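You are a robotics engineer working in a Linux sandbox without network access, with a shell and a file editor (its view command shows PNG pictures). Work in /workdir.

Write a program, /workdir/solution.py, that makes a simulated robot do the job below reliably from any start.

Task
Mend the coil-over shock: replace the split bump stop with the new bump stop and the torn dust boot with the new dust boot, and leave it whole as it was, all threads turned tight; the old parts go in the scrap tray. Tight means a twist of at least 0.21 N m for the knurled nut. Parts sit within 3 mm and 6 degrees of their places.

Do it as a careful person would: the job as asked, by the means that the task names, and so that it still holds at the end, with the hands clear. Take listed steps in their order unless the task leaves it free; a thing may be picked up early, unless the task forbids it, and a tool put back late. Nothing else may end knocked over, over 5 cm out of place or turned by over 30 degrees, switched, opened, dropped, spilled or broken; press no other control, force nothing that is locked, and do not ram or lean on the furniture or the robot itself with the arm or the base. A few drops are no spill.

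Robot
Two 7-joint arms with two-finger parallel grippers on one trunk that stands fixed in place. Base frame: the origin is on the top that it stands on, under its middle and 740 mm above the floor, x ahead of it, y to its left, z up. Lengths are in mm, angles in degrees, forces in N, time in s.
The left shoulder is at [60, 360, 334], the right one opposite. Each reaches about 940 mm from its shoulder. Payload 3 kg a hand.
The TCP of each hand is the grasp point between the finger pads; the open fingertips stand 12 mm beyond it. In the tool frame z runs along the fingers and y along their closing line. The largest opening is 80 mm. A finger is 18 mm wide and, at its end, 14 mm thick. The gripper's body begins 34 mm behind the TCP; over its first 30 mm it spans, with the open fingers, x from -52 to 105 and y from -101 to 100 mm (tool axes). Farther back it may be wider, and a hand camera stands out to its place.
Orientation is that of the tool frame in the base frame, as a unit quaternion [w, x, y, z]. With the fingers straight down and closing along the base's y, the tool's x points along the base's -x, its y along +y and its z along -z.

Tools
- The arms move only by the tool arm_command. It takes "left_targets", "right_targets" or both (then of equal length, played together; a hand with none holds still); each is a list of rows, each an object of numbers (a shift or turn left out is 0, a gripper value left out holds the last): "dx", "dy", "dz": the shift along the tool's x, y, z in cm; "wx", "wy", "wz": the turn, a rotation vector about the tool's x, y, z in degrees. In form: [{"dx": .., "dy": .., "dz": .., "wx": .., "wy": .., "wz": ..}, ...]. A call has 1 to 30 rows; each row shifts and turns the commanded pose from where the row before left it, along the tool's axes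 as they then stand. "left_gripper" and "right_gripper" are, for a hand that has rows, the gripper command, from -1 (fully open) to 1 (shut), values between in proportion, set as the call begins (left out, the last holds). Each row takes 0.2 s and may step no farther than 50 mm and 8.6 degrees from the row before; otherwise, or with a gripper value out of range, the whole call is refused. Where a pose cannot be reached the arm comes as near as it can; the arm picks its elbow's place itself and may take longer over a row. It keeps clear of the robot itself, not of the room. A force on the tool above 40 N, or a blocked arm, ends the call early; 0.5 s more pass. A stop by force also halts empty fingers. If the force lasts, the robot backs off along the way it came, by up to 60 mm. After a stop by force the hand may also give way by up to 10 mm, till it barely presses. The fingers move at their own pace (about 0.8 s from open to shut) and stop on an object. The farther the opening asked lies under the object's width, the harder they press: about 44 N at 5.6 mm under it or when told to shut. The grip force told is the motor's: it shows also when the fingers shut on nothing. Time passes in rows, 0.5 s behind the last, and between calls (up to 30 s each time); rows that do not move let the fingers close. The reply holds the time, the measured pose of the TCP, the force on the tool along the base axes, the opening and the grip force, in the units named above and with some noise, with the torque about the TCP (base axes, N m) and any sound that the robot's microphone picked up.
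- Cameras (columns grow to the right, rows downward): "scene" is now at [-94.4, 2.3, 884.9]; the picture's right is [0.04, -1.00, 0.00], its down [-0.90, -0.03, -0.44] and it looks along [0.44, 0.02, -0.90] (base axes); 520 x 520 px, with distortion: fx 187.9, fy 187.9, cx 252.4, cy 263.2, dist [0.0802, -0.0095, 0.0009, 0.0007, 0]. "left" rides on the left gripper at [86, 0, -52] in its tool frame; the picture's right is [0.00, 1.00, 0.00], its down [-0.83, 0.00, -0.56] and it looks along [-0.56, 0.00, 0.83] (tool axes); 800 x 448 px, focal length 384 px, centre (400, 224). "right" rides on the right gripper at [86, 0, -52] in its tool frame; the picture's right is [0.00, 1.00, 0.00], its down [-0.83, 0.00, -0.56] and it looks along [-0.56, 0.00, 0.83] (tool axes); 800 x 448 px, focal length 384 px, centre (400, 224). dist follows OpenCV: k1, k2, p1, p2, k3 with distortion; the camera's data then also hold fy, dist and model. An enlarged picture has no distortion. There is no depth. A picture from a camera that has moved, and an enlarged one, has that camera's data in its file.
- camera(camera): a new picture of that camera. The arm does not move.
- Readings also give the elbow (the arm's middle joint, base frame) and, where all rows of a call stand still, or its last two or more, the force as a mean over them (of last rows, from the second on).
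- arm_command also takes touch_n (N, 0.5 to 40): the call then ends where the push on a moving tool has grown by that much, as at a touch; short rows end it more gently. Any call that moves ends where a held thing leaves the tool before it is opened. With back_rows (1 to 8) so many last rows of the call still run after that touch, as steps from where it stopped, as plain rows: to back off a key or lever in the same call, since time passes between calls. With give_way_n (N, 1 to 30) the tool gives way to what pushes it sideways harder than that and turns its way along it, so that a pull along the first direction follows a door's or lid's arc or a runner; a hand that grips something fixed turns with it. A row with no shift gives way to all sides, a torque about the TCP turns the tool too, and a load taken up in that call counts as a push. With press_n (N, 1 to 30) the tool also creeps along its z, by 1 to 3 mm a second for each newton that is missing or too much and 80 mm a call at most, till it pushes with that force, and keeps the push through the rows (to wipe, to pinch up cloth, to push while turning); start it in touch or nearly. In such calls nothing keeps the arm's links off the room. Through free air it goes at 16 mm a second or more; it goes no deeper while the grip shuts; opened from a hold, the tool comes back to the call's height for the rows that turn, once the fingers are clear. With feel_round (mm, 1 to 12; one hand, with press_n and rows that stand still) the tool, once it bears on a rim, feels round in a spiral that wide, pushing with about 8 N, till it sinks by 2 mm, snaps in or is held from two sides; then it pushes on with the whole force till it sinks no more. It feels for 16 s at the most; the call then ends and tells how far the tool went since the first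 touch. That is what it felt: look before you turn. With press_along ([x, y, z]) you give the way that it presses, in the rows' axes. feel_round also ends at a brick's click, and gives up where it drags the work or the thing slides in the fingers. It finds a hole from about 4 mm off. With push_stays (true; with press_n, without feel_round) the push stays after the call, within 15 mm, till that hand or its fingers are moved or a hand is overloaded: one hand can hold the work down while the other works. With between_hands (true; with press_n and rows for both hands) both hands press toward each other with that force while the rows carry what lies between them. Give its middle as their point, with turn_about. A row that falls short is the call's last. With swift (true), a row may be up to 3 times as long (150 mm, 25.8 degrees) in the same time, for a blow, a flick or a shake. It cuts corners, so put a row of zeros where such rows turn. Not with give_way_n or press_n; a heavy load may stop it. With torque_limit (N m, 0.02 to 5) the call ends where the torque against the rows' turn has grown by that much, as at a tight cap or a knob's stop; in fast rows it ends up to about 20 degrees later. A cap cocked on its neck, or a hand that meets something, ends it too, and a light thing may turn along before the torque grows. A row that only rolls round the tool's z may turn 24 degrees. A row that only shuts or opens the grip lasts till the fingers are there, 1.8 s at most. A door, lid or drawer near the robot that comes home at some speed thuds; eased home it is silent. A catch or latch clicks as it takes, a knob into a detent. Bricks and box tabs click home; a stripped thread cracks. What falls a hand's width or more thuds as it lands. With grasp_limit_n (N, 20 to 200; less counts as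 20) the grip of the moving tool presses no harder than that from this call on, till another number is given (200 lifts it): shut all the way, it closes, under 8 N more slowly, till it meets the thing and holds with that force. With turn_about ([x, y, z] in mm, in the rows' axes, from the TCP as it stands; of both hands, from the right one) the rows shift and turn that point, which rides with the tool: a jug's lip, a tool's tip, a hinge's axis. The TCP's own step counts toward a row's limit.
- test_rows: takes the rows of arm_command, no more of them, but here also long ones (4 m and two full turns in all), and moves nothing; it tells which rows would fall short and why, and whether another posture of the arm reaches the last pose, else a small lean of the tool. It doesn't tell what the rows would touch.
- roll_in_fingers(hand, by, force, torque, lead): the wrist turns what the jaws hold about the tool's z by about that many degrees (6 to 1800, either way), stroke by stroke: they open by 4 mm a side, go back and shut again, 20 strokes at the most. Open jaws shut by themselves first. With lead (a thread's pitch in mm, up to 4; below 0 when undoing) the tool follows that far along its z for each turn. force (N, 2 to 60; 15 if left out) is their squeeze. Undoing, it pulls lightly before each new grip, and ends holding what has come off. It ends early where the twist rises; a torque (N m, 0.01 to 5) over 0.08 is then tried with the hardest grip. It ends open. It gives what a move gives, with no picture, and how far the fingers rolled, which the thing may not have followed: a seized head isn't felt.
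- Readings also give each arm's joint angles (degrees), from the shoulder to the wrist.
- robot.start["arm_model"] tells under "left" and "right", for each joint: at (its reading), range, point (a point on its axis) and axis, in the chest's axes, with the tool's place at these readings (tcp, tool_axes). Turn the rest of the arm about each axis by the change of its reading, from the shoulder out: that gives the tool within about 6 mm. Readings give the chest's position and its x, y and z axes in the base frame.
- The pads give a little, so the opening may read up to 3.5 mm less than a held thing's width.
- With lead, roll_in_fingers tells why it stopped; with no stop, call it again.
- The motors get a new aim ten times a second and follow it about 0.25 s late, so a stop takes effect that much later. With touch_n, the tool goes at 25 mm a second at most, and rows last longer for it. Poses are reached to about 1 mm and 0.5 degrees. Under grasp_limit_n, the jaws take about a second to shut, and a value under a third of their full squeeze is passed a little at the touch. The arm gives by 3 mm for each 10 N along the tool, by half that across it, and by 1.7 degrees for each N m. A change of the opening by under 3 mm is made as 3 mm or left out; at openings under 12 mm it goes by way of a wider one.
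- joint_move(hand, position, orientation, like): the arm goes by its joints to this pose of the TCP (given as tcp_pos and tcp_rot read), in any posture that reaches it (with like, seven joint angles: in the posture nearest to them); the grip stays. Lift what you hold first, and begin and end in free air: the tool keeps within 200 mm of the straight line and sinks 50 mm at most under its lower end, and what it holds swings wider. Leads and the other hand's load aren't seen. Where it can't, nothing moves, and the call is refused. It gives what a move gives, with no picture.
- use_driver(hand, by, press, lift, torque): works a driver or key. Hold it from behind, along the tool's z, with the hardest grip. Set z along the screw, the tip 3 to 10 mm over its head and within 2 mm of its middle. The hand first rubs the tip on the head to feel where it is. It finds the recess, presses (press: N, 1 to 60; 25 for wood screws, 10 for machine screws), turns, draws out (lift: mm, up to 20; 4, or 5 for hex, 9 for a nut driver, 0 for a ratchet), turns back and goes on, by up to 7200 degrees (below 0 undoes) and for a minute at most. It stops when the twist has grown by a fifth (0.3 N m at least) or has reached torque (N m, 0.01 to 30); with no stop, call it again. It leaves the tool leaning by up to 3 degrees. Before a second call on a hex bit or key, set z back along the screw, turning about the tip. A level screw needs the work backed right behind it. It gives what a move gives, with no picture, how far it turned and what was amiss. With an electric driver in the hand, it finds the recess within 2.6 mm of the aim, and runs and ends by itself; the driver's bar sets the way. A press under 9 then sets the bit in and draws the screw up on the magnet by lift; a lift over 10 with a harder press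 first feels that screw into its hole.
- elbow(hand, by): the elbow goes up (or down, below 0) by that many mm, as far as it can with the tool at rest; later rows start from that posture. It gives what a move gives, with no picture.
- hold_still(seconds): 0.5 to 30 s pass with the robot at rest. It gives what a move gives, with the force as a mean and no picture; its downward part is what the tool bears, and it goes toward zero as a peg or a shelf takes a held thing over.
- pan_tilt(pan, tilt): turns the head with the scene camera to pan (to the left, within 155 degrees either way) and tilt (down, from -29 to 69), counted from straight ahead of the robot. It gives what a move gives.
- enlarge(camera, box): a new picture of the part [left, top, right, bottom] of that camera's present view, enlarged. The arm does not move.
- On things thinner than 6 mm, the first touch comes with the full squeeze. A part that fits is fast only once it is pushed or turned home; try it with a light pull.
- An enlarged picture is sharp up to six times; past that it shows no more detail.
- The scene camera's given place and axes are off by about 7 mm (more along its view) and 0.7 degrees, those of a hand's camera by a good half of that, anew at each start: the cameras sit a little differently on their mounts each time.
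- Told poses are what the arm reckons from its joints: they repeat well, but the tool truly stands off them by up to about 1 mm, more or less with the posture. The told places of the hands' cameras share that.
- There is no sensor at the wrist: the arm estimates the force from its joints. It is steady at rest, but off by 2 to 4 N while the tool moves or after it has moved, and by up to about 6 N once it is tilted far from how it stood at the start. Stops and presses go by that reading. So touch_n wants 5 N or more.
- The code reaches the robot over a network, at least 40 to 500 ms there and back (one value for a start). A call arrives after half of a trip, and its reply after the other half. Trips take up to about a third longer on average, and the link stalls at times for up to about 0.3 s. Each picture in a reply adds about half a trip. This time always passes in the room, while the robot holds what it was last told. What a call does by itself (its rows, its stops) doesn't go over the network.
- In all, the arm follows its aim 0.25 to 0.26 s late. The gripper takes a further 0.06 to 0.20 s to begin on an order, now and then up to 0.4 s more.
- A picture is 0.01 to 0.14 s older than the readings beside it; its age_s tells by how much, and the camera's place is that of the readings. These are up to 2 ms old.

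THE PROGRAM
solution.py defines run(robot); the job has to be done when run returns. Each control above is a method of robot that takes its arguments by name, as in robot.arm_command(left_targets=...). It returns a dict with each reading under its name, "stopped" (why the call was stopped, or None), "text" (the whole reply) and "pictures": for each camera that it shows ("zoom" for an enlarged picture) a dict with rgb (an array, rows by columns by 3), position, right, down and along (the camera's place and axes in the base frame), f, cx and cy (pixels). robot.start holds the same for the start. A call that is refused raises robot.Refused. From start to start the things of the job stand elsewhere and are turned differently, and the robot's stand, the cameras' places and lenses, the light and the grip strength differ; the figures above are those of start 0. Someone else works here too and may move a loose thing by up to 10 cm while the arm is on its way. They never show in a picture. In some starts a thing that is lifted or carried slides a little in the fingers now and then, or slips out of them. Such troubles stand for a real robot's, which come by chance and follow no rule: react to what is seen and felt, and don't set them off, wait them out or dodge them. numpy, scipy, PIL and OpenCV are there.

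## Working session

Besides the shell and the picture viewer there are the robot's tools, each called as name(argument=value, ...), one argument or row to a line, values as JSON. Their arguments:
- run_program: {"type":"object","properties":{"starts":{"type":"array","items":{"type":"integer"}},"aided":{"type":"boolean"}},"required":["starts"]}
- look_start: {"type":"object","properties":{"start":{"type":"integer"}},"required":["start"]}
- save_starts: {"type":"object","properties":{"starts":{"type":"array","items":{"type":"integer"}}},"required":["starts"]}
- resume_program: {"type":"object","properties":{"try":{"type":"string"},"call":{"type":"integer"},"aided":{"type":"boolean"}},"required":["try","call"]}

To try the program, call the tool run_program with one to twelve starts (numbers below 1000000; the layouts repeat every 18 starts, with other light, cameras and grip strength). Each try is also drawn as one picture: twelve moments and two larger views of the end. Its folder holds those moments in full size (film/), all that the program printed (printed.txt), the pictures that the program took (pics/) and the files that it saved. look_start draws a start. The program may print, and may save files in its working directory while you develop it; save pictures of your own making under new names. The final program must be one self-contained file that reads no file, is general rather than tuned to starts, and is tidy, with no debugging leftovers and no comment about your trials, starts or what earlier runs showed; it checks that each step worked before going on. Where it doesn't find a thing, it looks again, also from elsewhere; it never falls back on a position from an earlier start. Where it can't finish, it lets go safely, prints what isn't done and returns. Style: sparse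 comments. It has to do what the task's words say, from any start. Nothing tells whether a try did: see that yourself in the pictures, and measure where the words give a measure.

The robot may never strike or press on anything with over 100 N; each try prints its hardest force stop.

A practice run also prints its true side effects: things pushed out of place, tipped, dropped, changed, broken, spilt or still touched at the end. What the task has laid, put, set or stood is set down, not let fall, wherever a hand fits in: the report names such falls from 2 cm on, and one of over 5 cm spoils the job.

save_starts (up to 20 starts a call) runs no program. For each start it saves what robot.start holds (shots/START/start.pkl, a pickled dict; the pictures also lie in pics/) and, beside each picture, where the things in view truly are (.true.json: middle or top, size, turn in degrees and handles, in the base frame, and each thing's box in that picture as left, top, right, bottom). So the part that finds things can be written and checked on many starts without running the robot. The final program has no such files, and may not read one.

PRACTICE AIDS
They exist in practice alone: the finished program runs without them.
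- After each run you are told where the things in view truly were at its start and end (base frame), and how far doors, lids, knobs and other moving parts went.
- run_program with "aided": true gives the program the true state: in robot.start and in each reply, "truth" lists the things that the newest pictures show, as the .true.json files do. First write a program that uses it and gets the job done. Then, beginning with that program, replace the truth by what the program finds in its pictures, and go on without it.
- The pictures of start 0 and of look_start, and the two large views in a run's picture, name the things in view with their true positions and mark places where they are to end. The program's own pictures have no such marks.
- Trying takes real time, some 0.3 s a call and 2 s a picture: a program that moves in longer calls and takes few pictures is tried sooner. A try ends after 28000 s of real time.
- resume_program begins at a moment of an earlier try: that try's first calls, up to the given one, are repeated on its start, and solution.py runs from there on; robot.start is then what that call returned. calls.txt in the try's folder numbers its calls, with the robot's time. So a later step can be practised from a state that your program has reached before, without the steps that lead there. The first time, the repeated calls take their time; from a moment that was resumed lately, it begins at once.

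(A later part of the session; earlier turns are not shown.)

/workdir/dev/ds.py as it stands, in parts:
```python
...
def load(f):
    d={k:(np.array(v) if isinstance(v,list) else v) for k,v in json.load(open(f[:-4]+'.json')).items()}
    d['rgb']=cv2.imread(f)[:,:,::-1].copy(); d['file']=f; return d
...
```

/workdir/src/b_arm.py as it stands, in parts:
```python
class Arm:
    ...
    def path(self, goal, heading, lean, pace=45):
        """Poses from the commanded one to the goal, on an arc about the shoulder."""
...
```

View /tmp/m1.png

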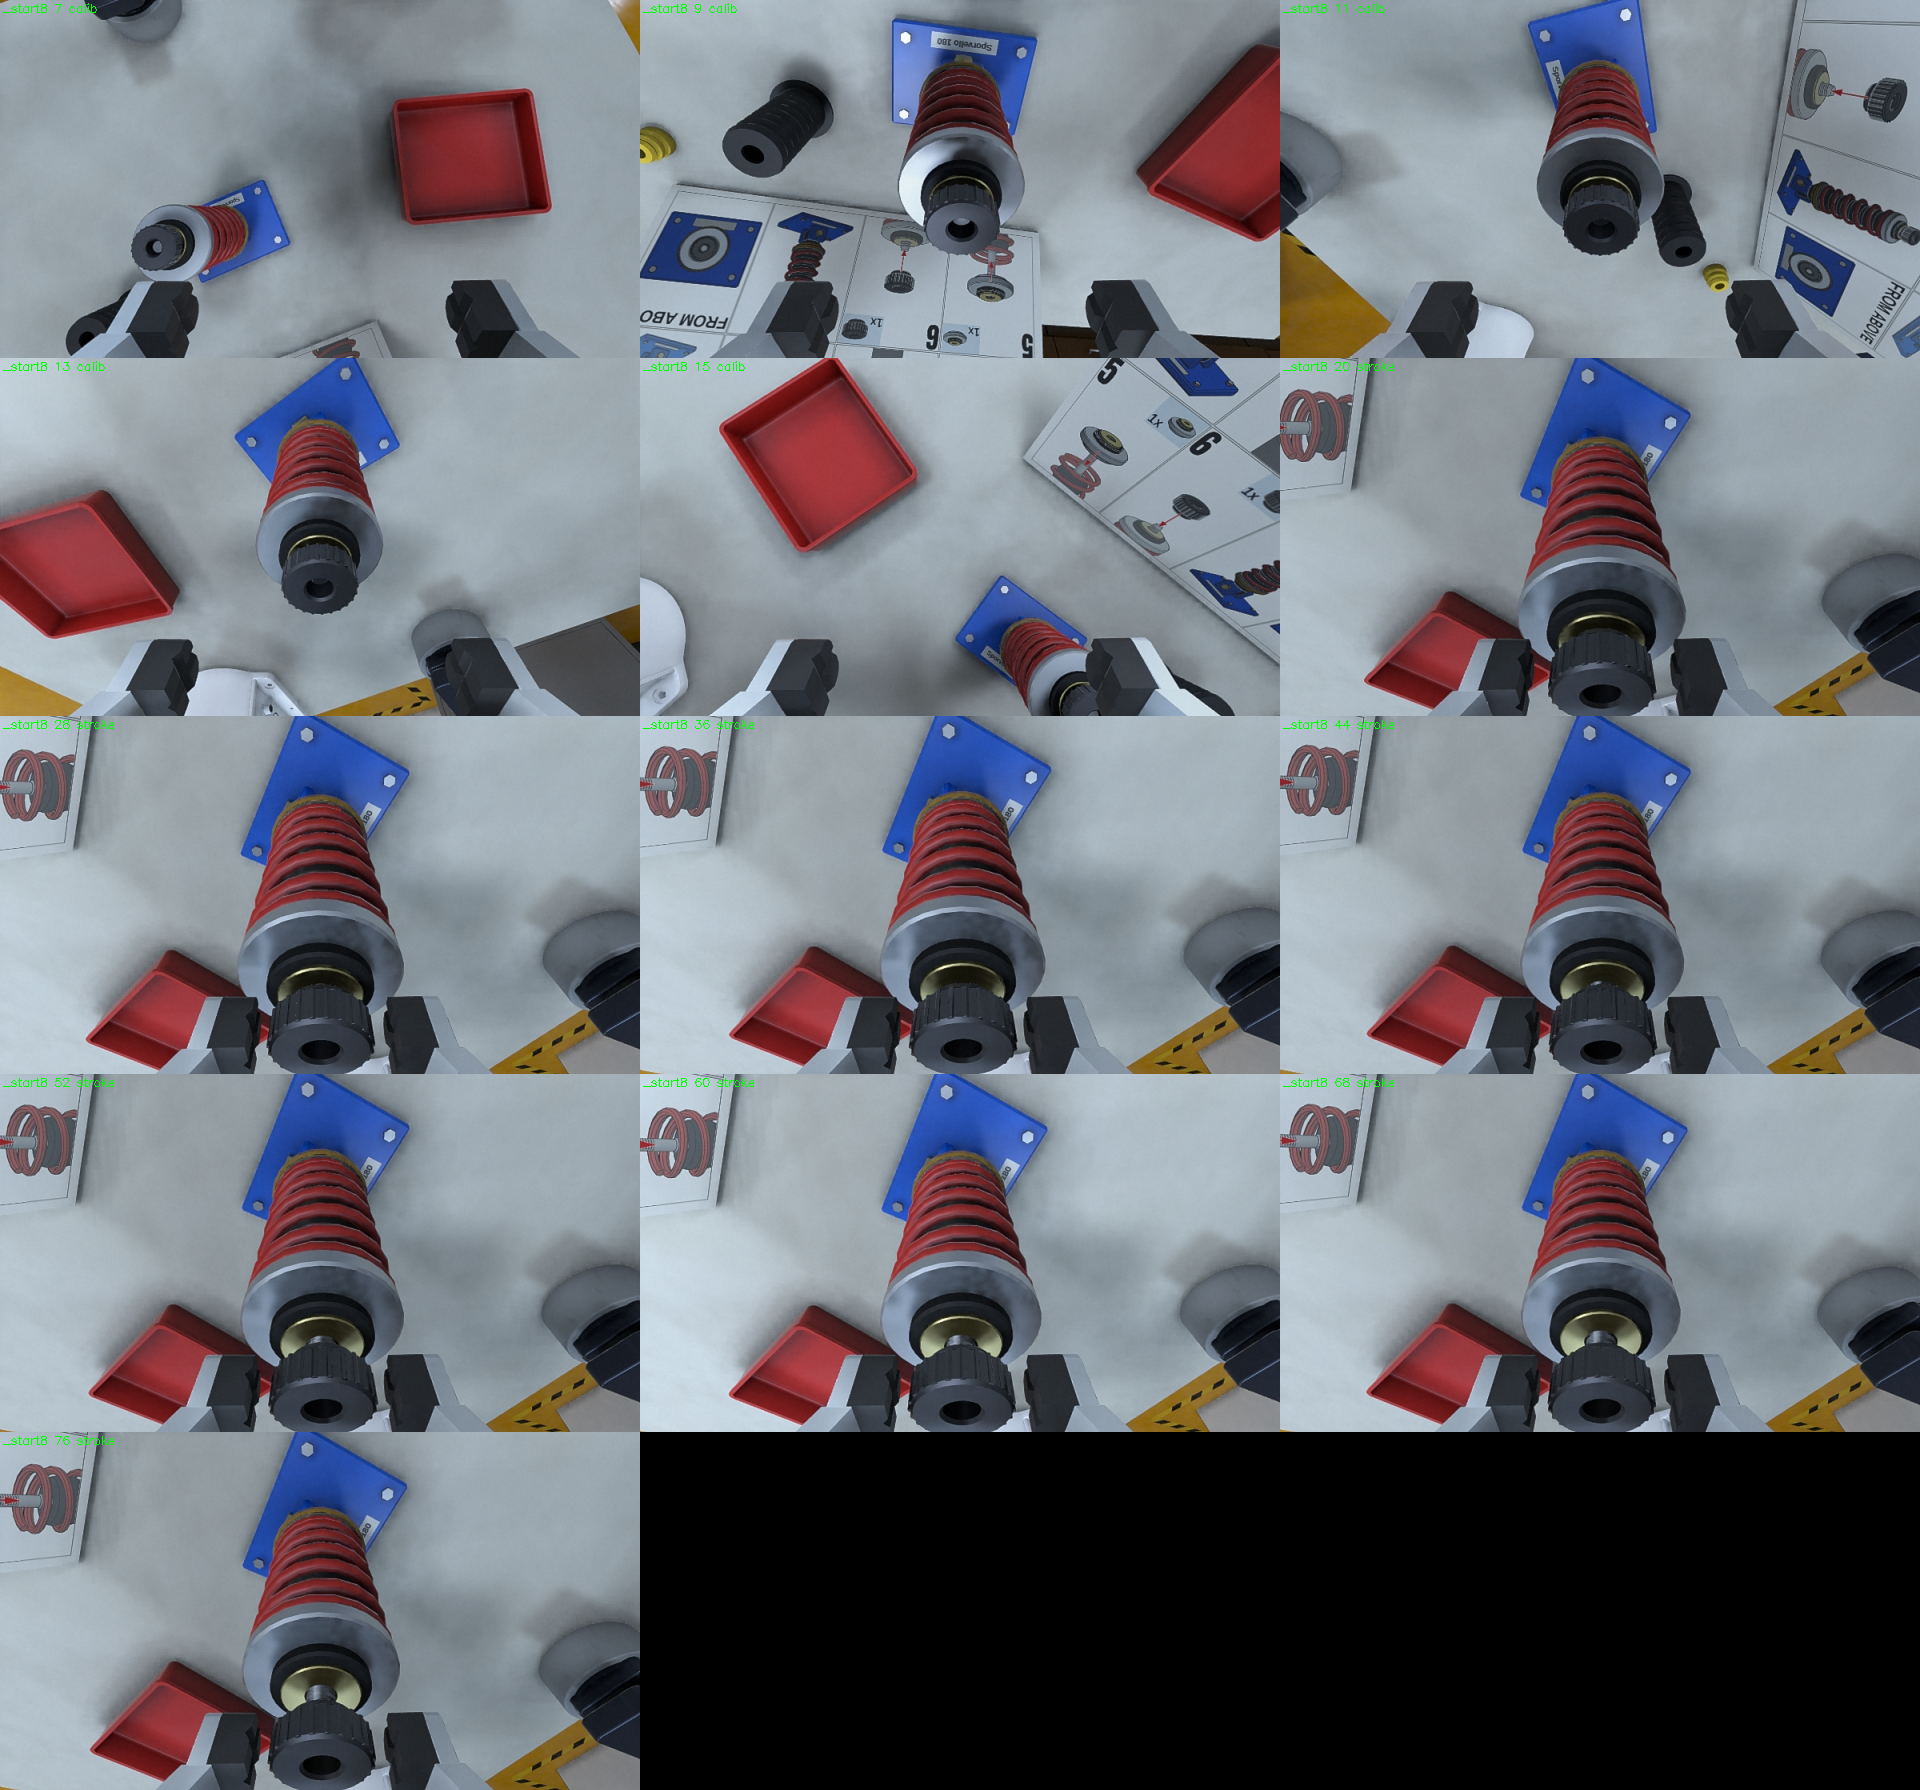

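View /tmp/m2.png

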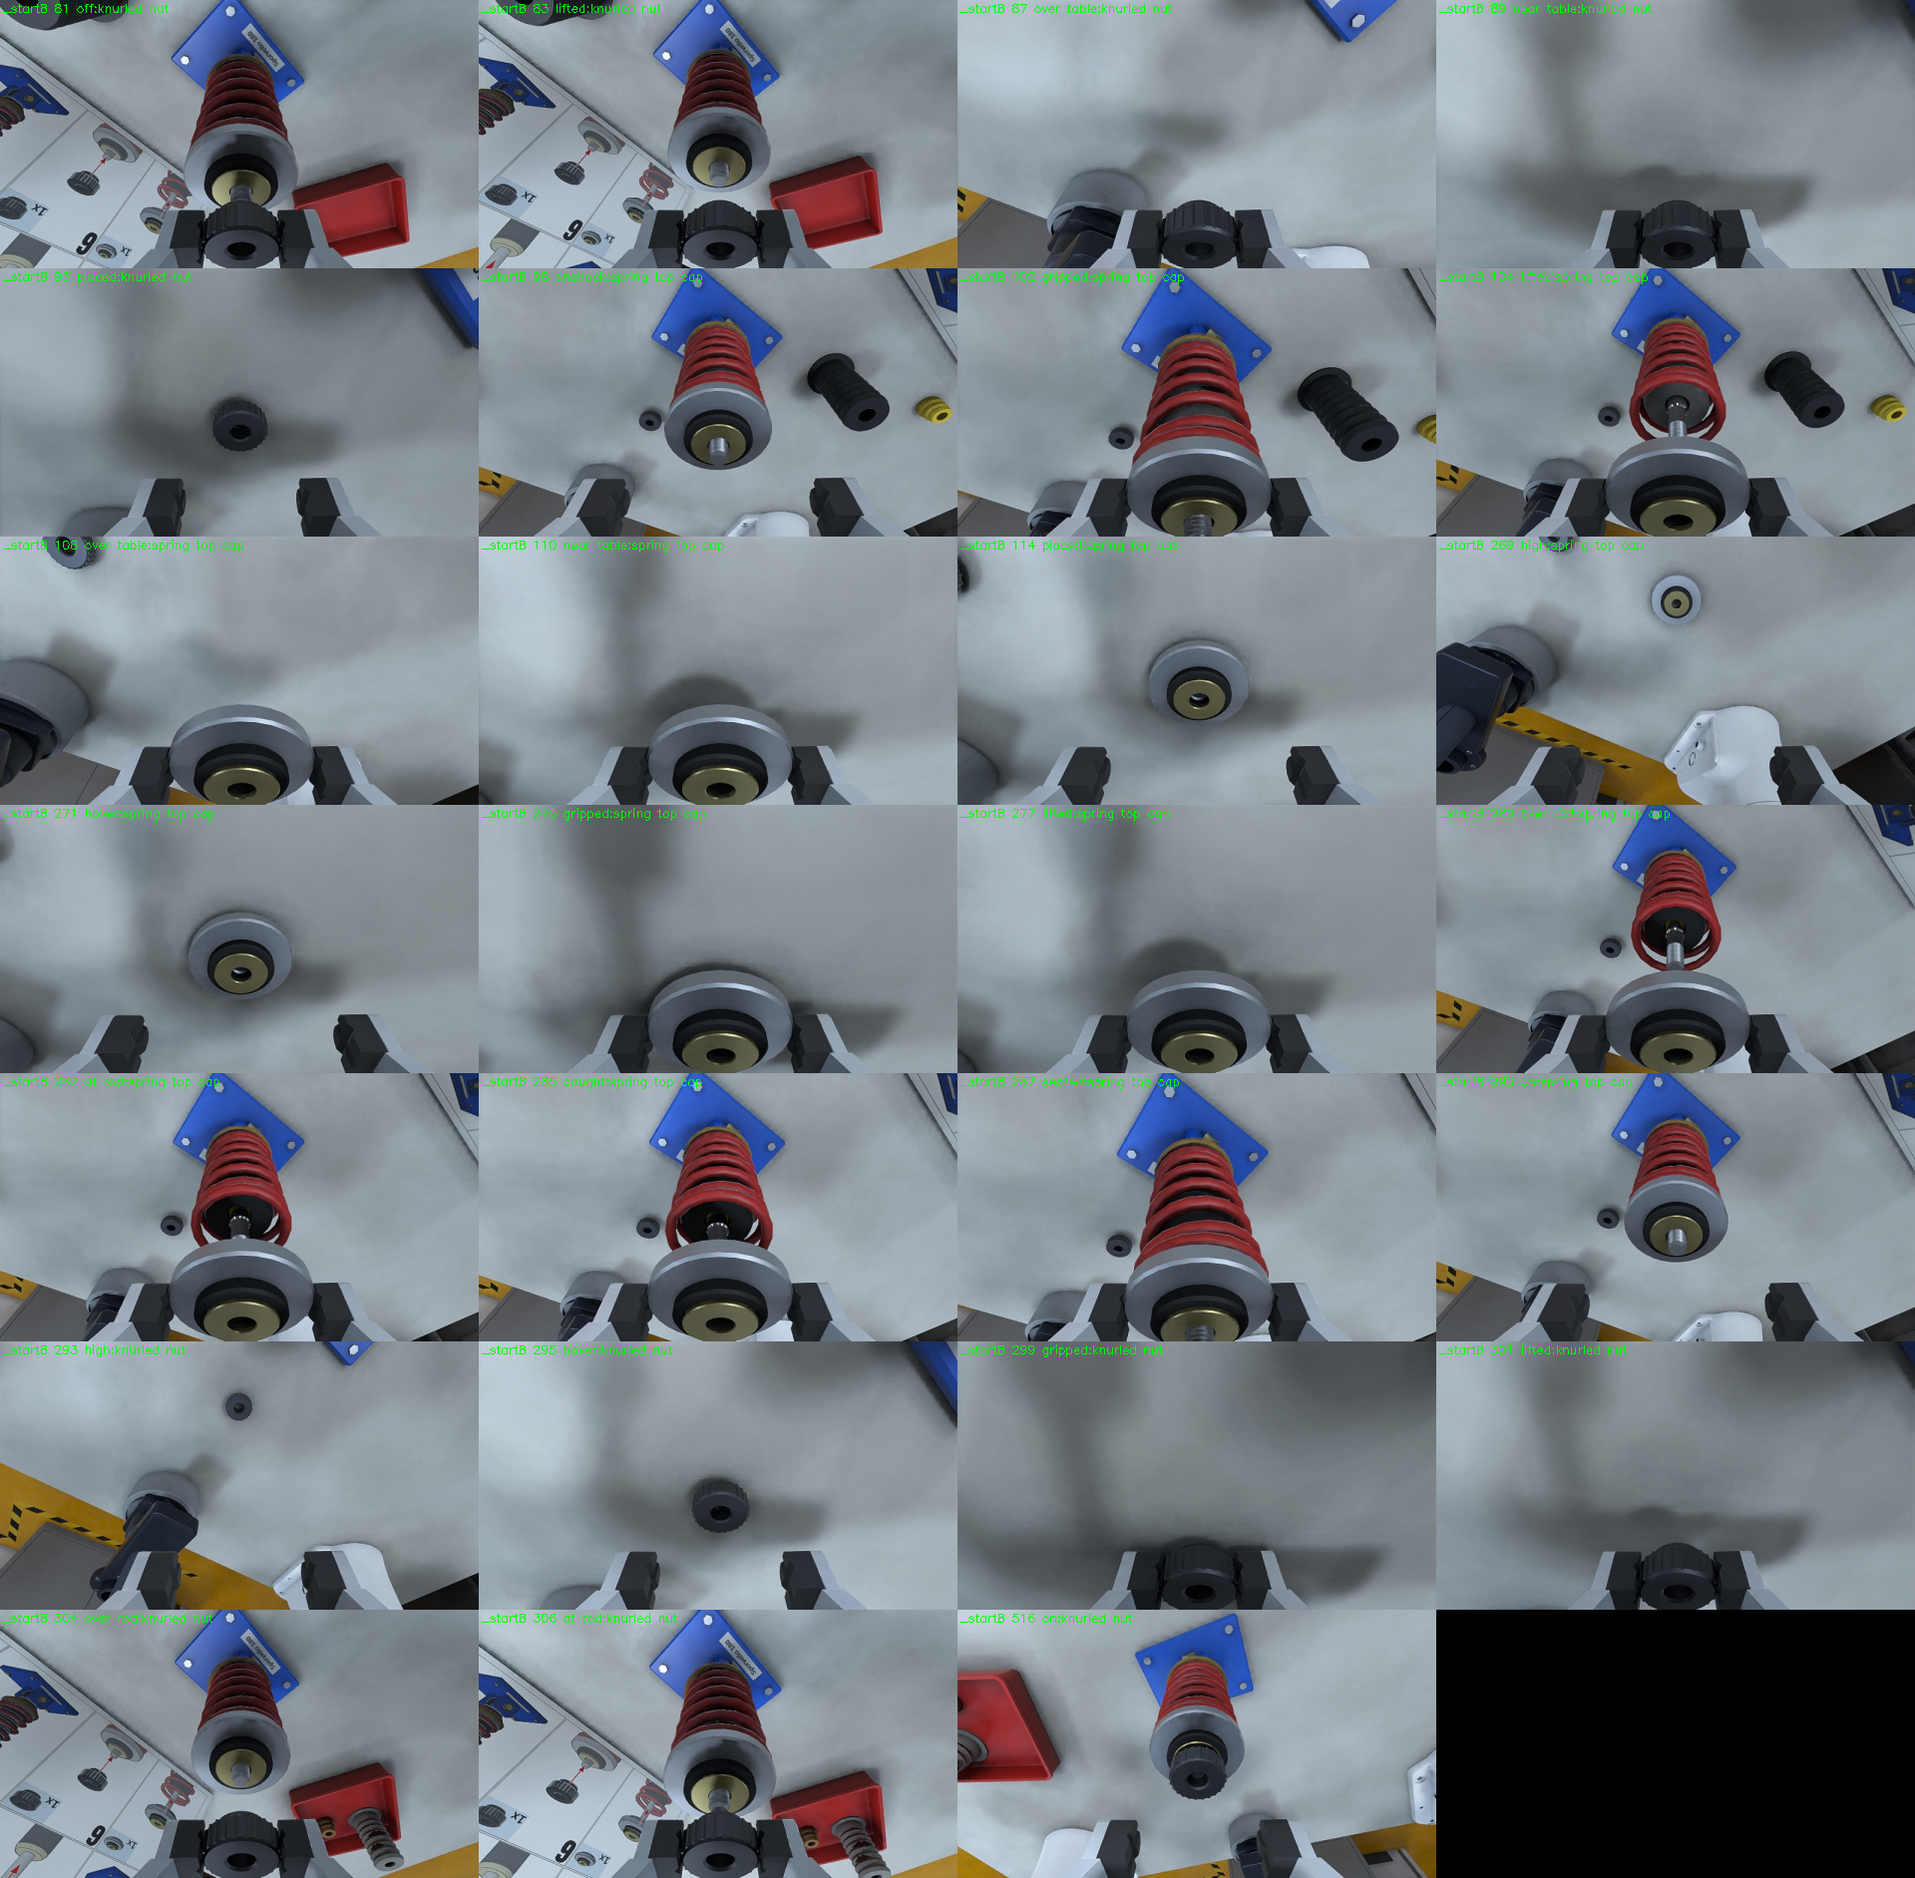

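```bash
cd /workdir; python3 dev/ds.py 4 0.6 'new' 025_start8; cp /tmp/m.png /tmp/m1.png; python3 dev/ds.py 4 0.6 'coil|torn|split' 025_start12; cp /tmp/m.png /tmp/m2.png
```

```text
17
27
```

View /tmp/m1.png

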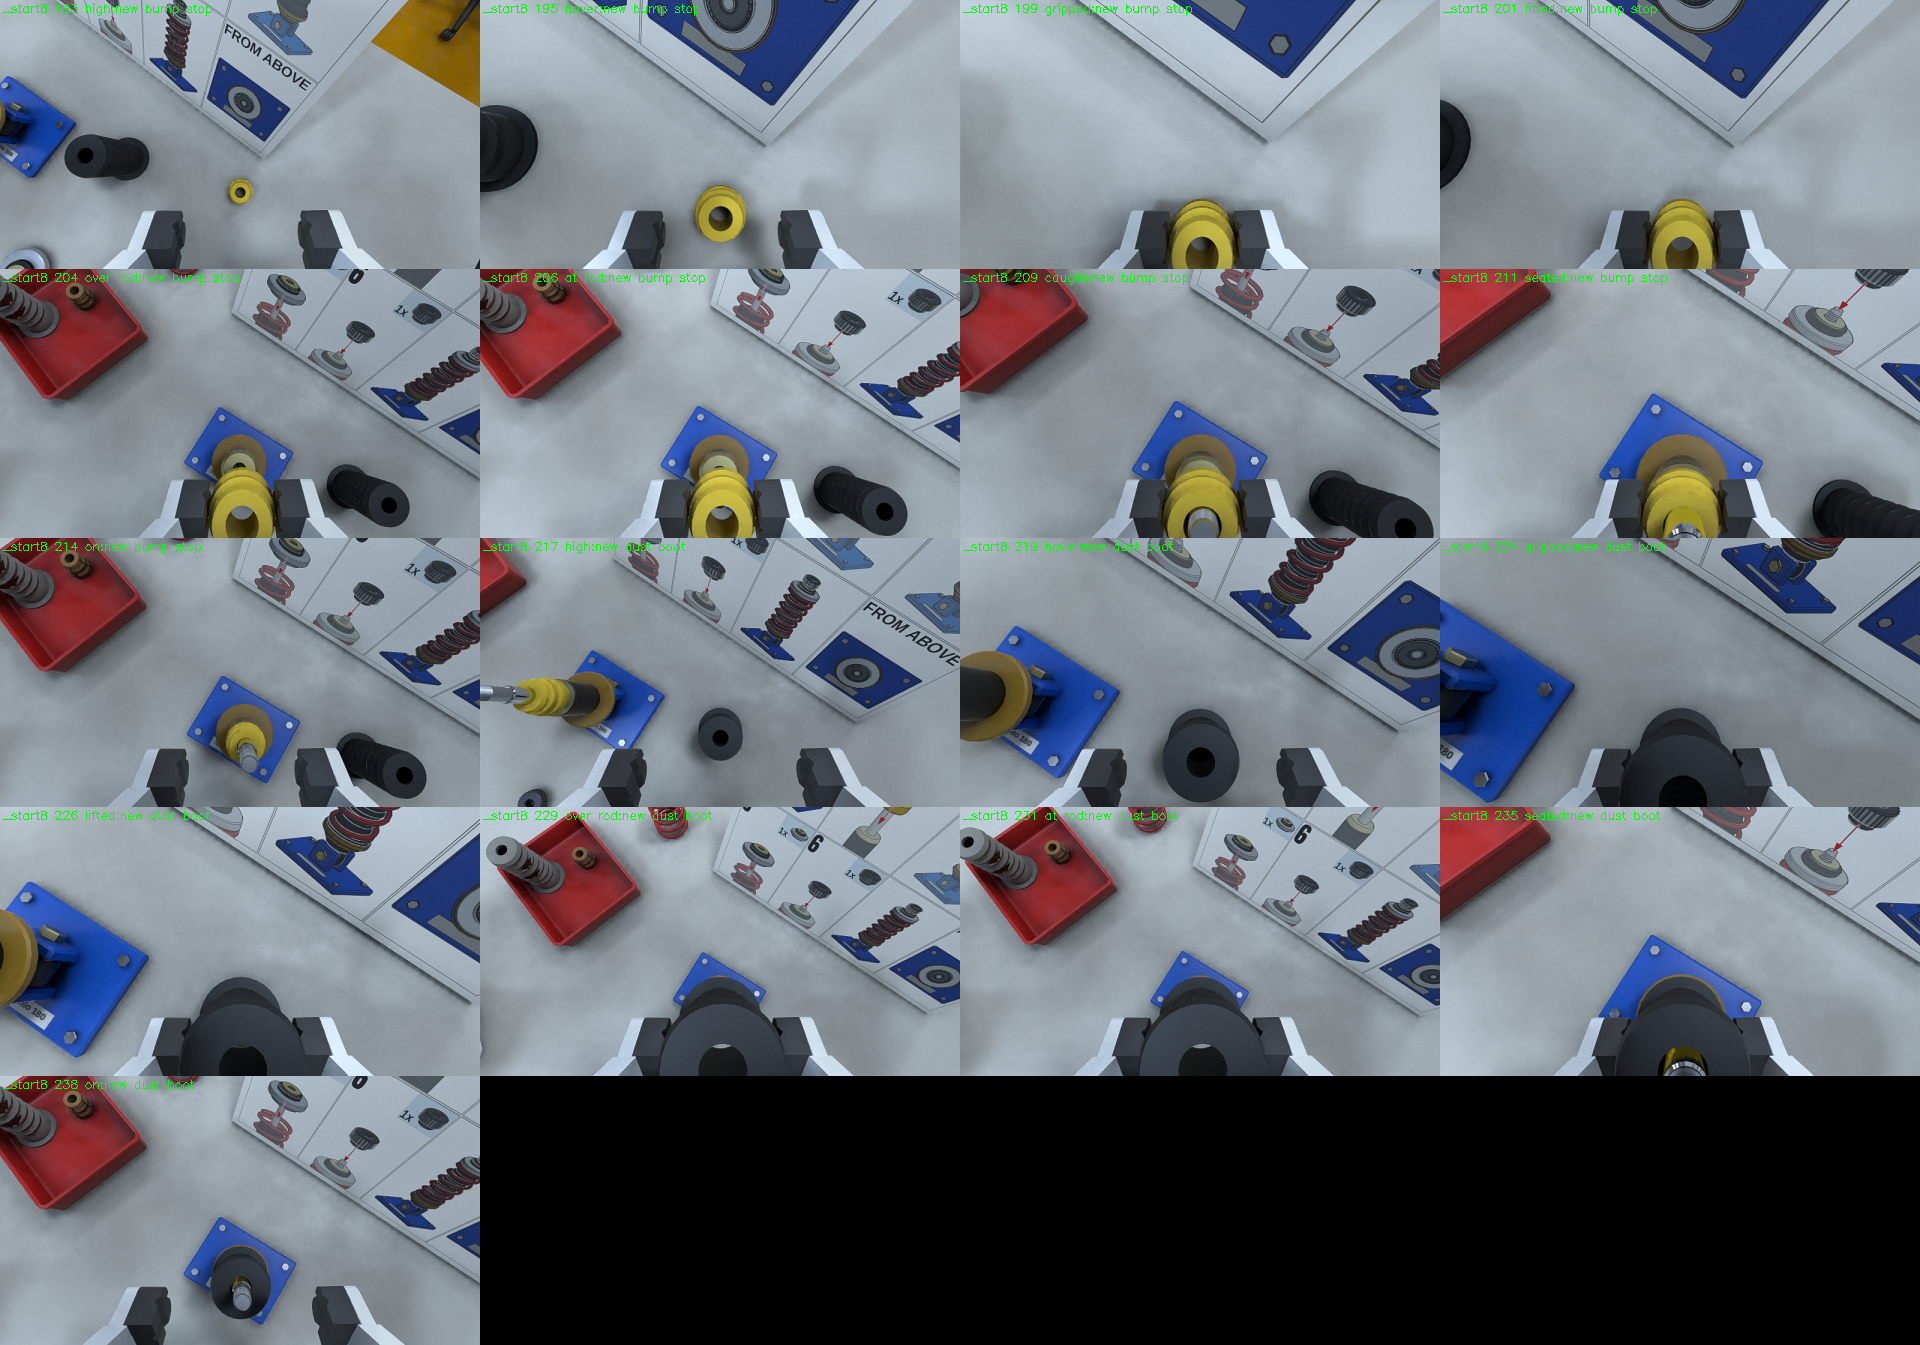

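View /tmp/m2.png

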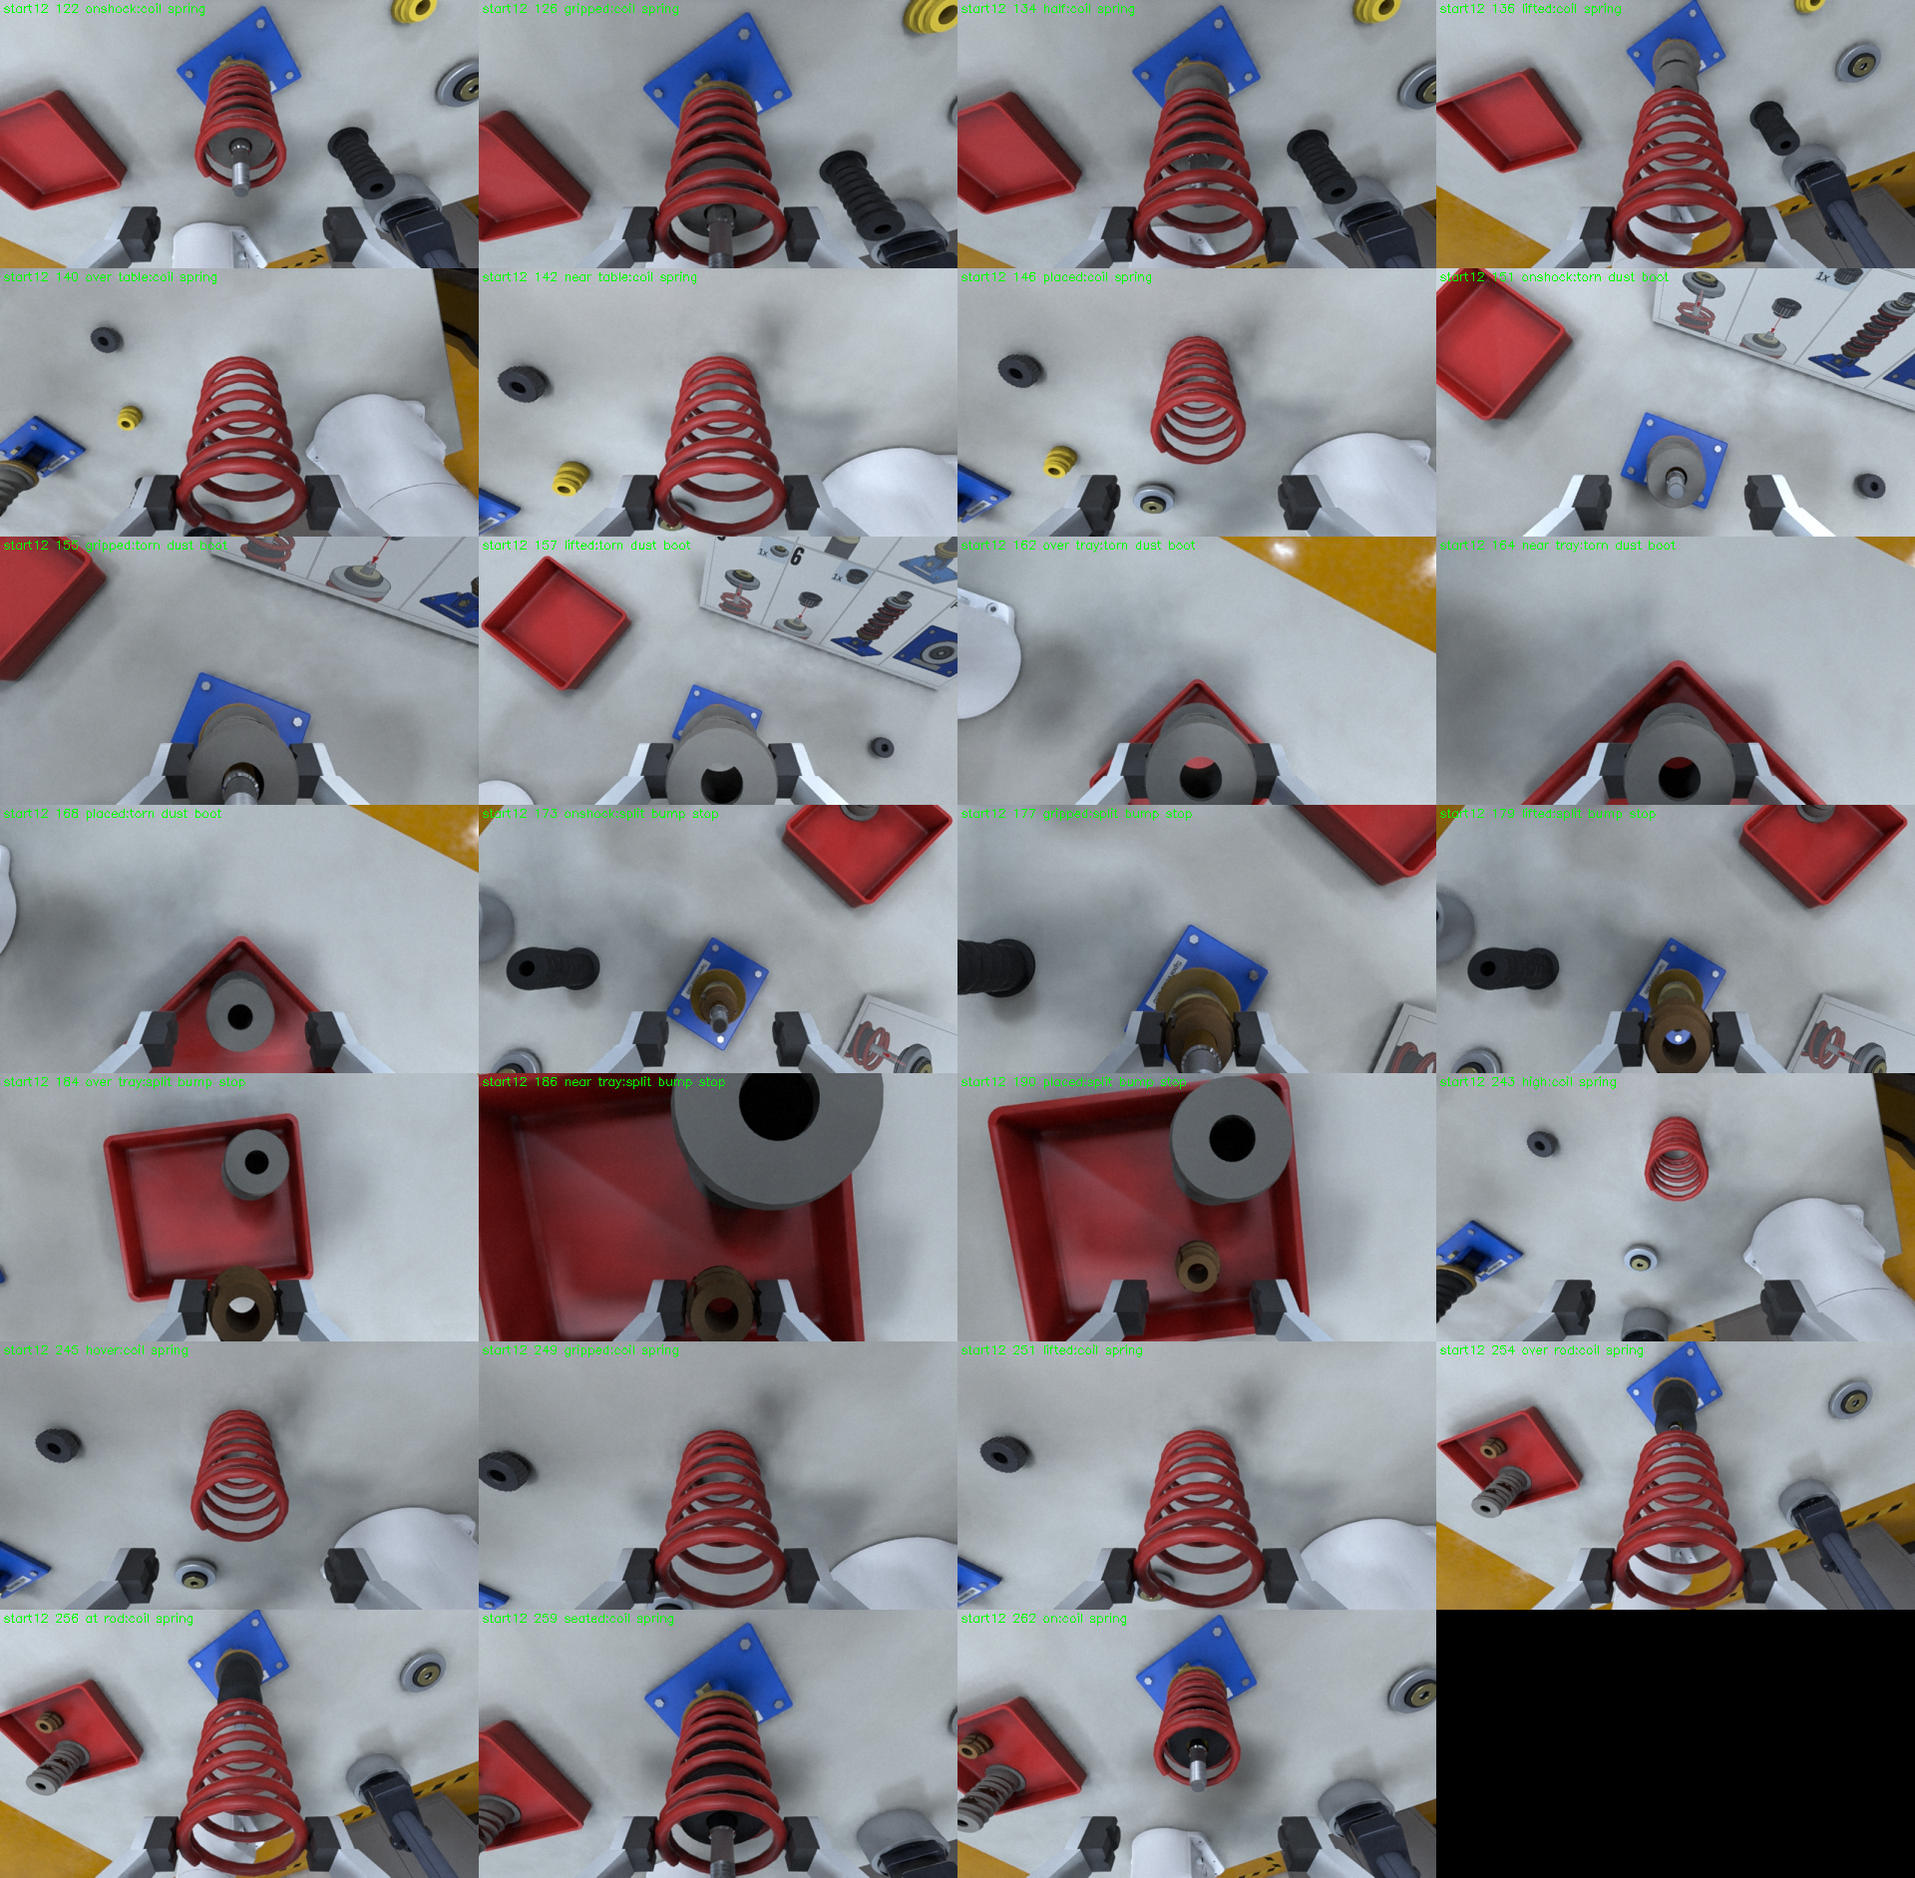

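```bash
cd /workdir; python3 - <<'E'
import sys; sys.path.insert(0,'dev')
from ds import *
np.set_printoptions(suppress=True)
for n in range(20):
    T={}
    for f in glob.glob(f'shots/{n}/pics/*.true.json'):
        for t in json.load(open(f))['things']: T[t['name']]=t
    if not T: continue
    g=lambda k:(T[k].get('centre') or T[k].get('top'))[:2] if k in T else None
    print(n,'shock',g('knurled nut'),'stop',g('new bump stop'),'boot',g('new dust boot'),'tray',g('w scrap'),T['w scrap']['yaw'],'leaf',g('leaflet'),T.get('leaflet',{}).get('yaw'))
print(T.keys(), T.get('leaflet'))
E
grep -h -A1 -B1 MOVED runs/025_start*/printed.txt | cut -c1-200; grep -c "pick.*right" runs/025_start*/printed.txt; ls runs/0{06,07,08,09,10,11,12,13,14,15,16,17}_start0/pics/*zoom.png | wc -l
```

```text
0 shock [280.0, -50.0] stop [294.0, -146.0] boot [152.0, -3.0] tray [242.0, 172.0] -52.0 leaf [517.0, -319.0] -98.0
1 shock [330.0, 50.0] stop [264.0, -68.0] boot [314.0, -150.0] tray [348.0, 247.0] -110.0 leaf [599.0, -57.0] -94.0
2 shock [230.0, -50.0] stop [294.0, -158.0] boot [258.0, -394.0] tray [327.0, 198.0] -57.0 leaf [469.0, -224.0] -83.0
3 shock [330.0, 0.0] stop [277.0, -269.0] boot [132.0, -65.0] tray [296.0, 263.0] -102.0 leaf [587.0, -244.0] -84.0
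4 shock [330.0, 0.0] stop [457.0, 63.0] boot [278.0, -192.0] tray [433.0, 284.0] -120.0 leaf [601.0, -142.0] -90.0
5 shock [280.0, -50.0] stop [214.0, -341.0] boot [311.0, -220.0] tray [225.0, 117.0] -54.0 leaf [525.0, -234.0] -100.0
6 shock [330.0, 0.0] stop [416.0, -87.0] boot [303.0, -270.0] tray [241.0, 262.0] -91.0 leaf [596.0, -250.0] -86.0
7 shock [330.0, 0.0] stop [295.0, -267.0] boot [376.0, -211.0] tray [450.0, 291.0] -130.0 leaf [603.0, -178.0] -92.0
8 shock [330.0, 0.0] stop [426.0, -296.0] boot [376.0, -146.0] tray [362.0, 304.0] -108.0 leaf [586.0, -95.0] -93.0
9 shock [330.0, -100.0] stop [465.0, -147.0] boot [340.0, -341.0] tray [271.0, 207.0] -100.0 leaf [614.0, -350.0] -90.0
10 shock [330.0, 0.0] stop [322.0, -408.0] boot [311.0, -123.0] tray [256.0, 235.0] -60.0 leaf [536.0, -269.0] -102.0
11 shock [330.0, 100.0] stop [426.0, 144.0] boot [329.0, -145.0] tray [343.0, 288.0] -98.0 leaf [573.0, -95.0] -87.0
12 shock [330.0, 100.0] stop [293.0, -82.0] boot [151.0, 28.0] tray [387.0, 397.0] -105.0 leaf [603.0, -7.0] -89.0
13 shock [330.0, 50.0] stop [416.0, -55.0] boot [247.0, 119.0] tray [304.0, 252.0] -90.0 leaf [599.0, -211.0] -90.0
14 shock [330.0, 100.0] stop [222.0, 42.0] boot [232.0, -94.0] tray [403.0, 284.0] -126.0 leaf [582.0, -94.0] -93.0
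15 shock [280.0, 0.0] stop [248.0, -112.0] boot [464.0, 35.0] tray [191.0, 193.0] -118.0 leaf [551.0, -252.0] -89.0
16 shock [280.0, -150.0] stop None boot [207.0, -240.0] tray [175.0, 139.0] -83.0 leaf [528.0, -373.0] -99.0
17 shock [330.0, -100.0] stop [446.0, -264.0] boot [444.0, -49.0] tray [273.0, 171.0] -106.0 leaf [594.0, -267.0] -89.0
dict_keys([]) None
  pick new dust boot left -147.1909114084204 43 26.463121827946566
  MOVED [-57. -10.   0.]
  pick new dust boot left -112.61908305950789 43 28.99416040397989
--
  pick coil spring left -125.17630750171287 0 33.815996655673445
  MOVED late [-31. -63.   0.]
  pick coil spring left -83.28170365832014 0 31.68811652391134
runs/025_start10/printed.txt:0
runs/025_start11/printed.txt:0
runs/025_start12/printed.txt:0
runs/025_start13/printed.txt:0
runs/025_start14/printed.txt:2
runs/025_start16/printed.txt:0
runs/025_start17/printed.txt:1
runs/025_start5/printed.txt:0
runs/025_start6/printed.txt:0
runs/025_start7/printed.txt:0
runs/025_start8/printed.txt:0
runs/025_start9/printed.txt:1
41ls: cannot access 'runs/007_start0/pics/*zoom.png': No such file or directory
```

```bash
cd /workdir; python3 - <<'E'
import glob,cv2,numpy as np
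F=sorted(glob.glob('runs/0[01]*_start0/pics/*zoom.png'))
print(len(F))
F=F[:48]
ims=[]
for f in F:
    i=cv2.imread(f); s=230/max(i.shape[:2]); i=cv2.resize(i,None,fx=s,fy=s,interpolation=cv2.INTER_AREA)
    c=np.zeros((200,232,3),np.uint8); c[:min(200,i.shape[0]),:i.shape[1]]=i[:200]
    cv2.putText(c,f[5:8]+' '+f.split('/')[-1][:3],(2,12),0,0.45,(0,255,0),1); ims.append(c)
while len(ims)%8: ims.append(0*ims[0])
cv2.imwrite('/tmp/m.png',np.vstack([np.hstack(ims[i:i+8]) for i in range(0,len(ims),8)]))
E
```

```text
49
```

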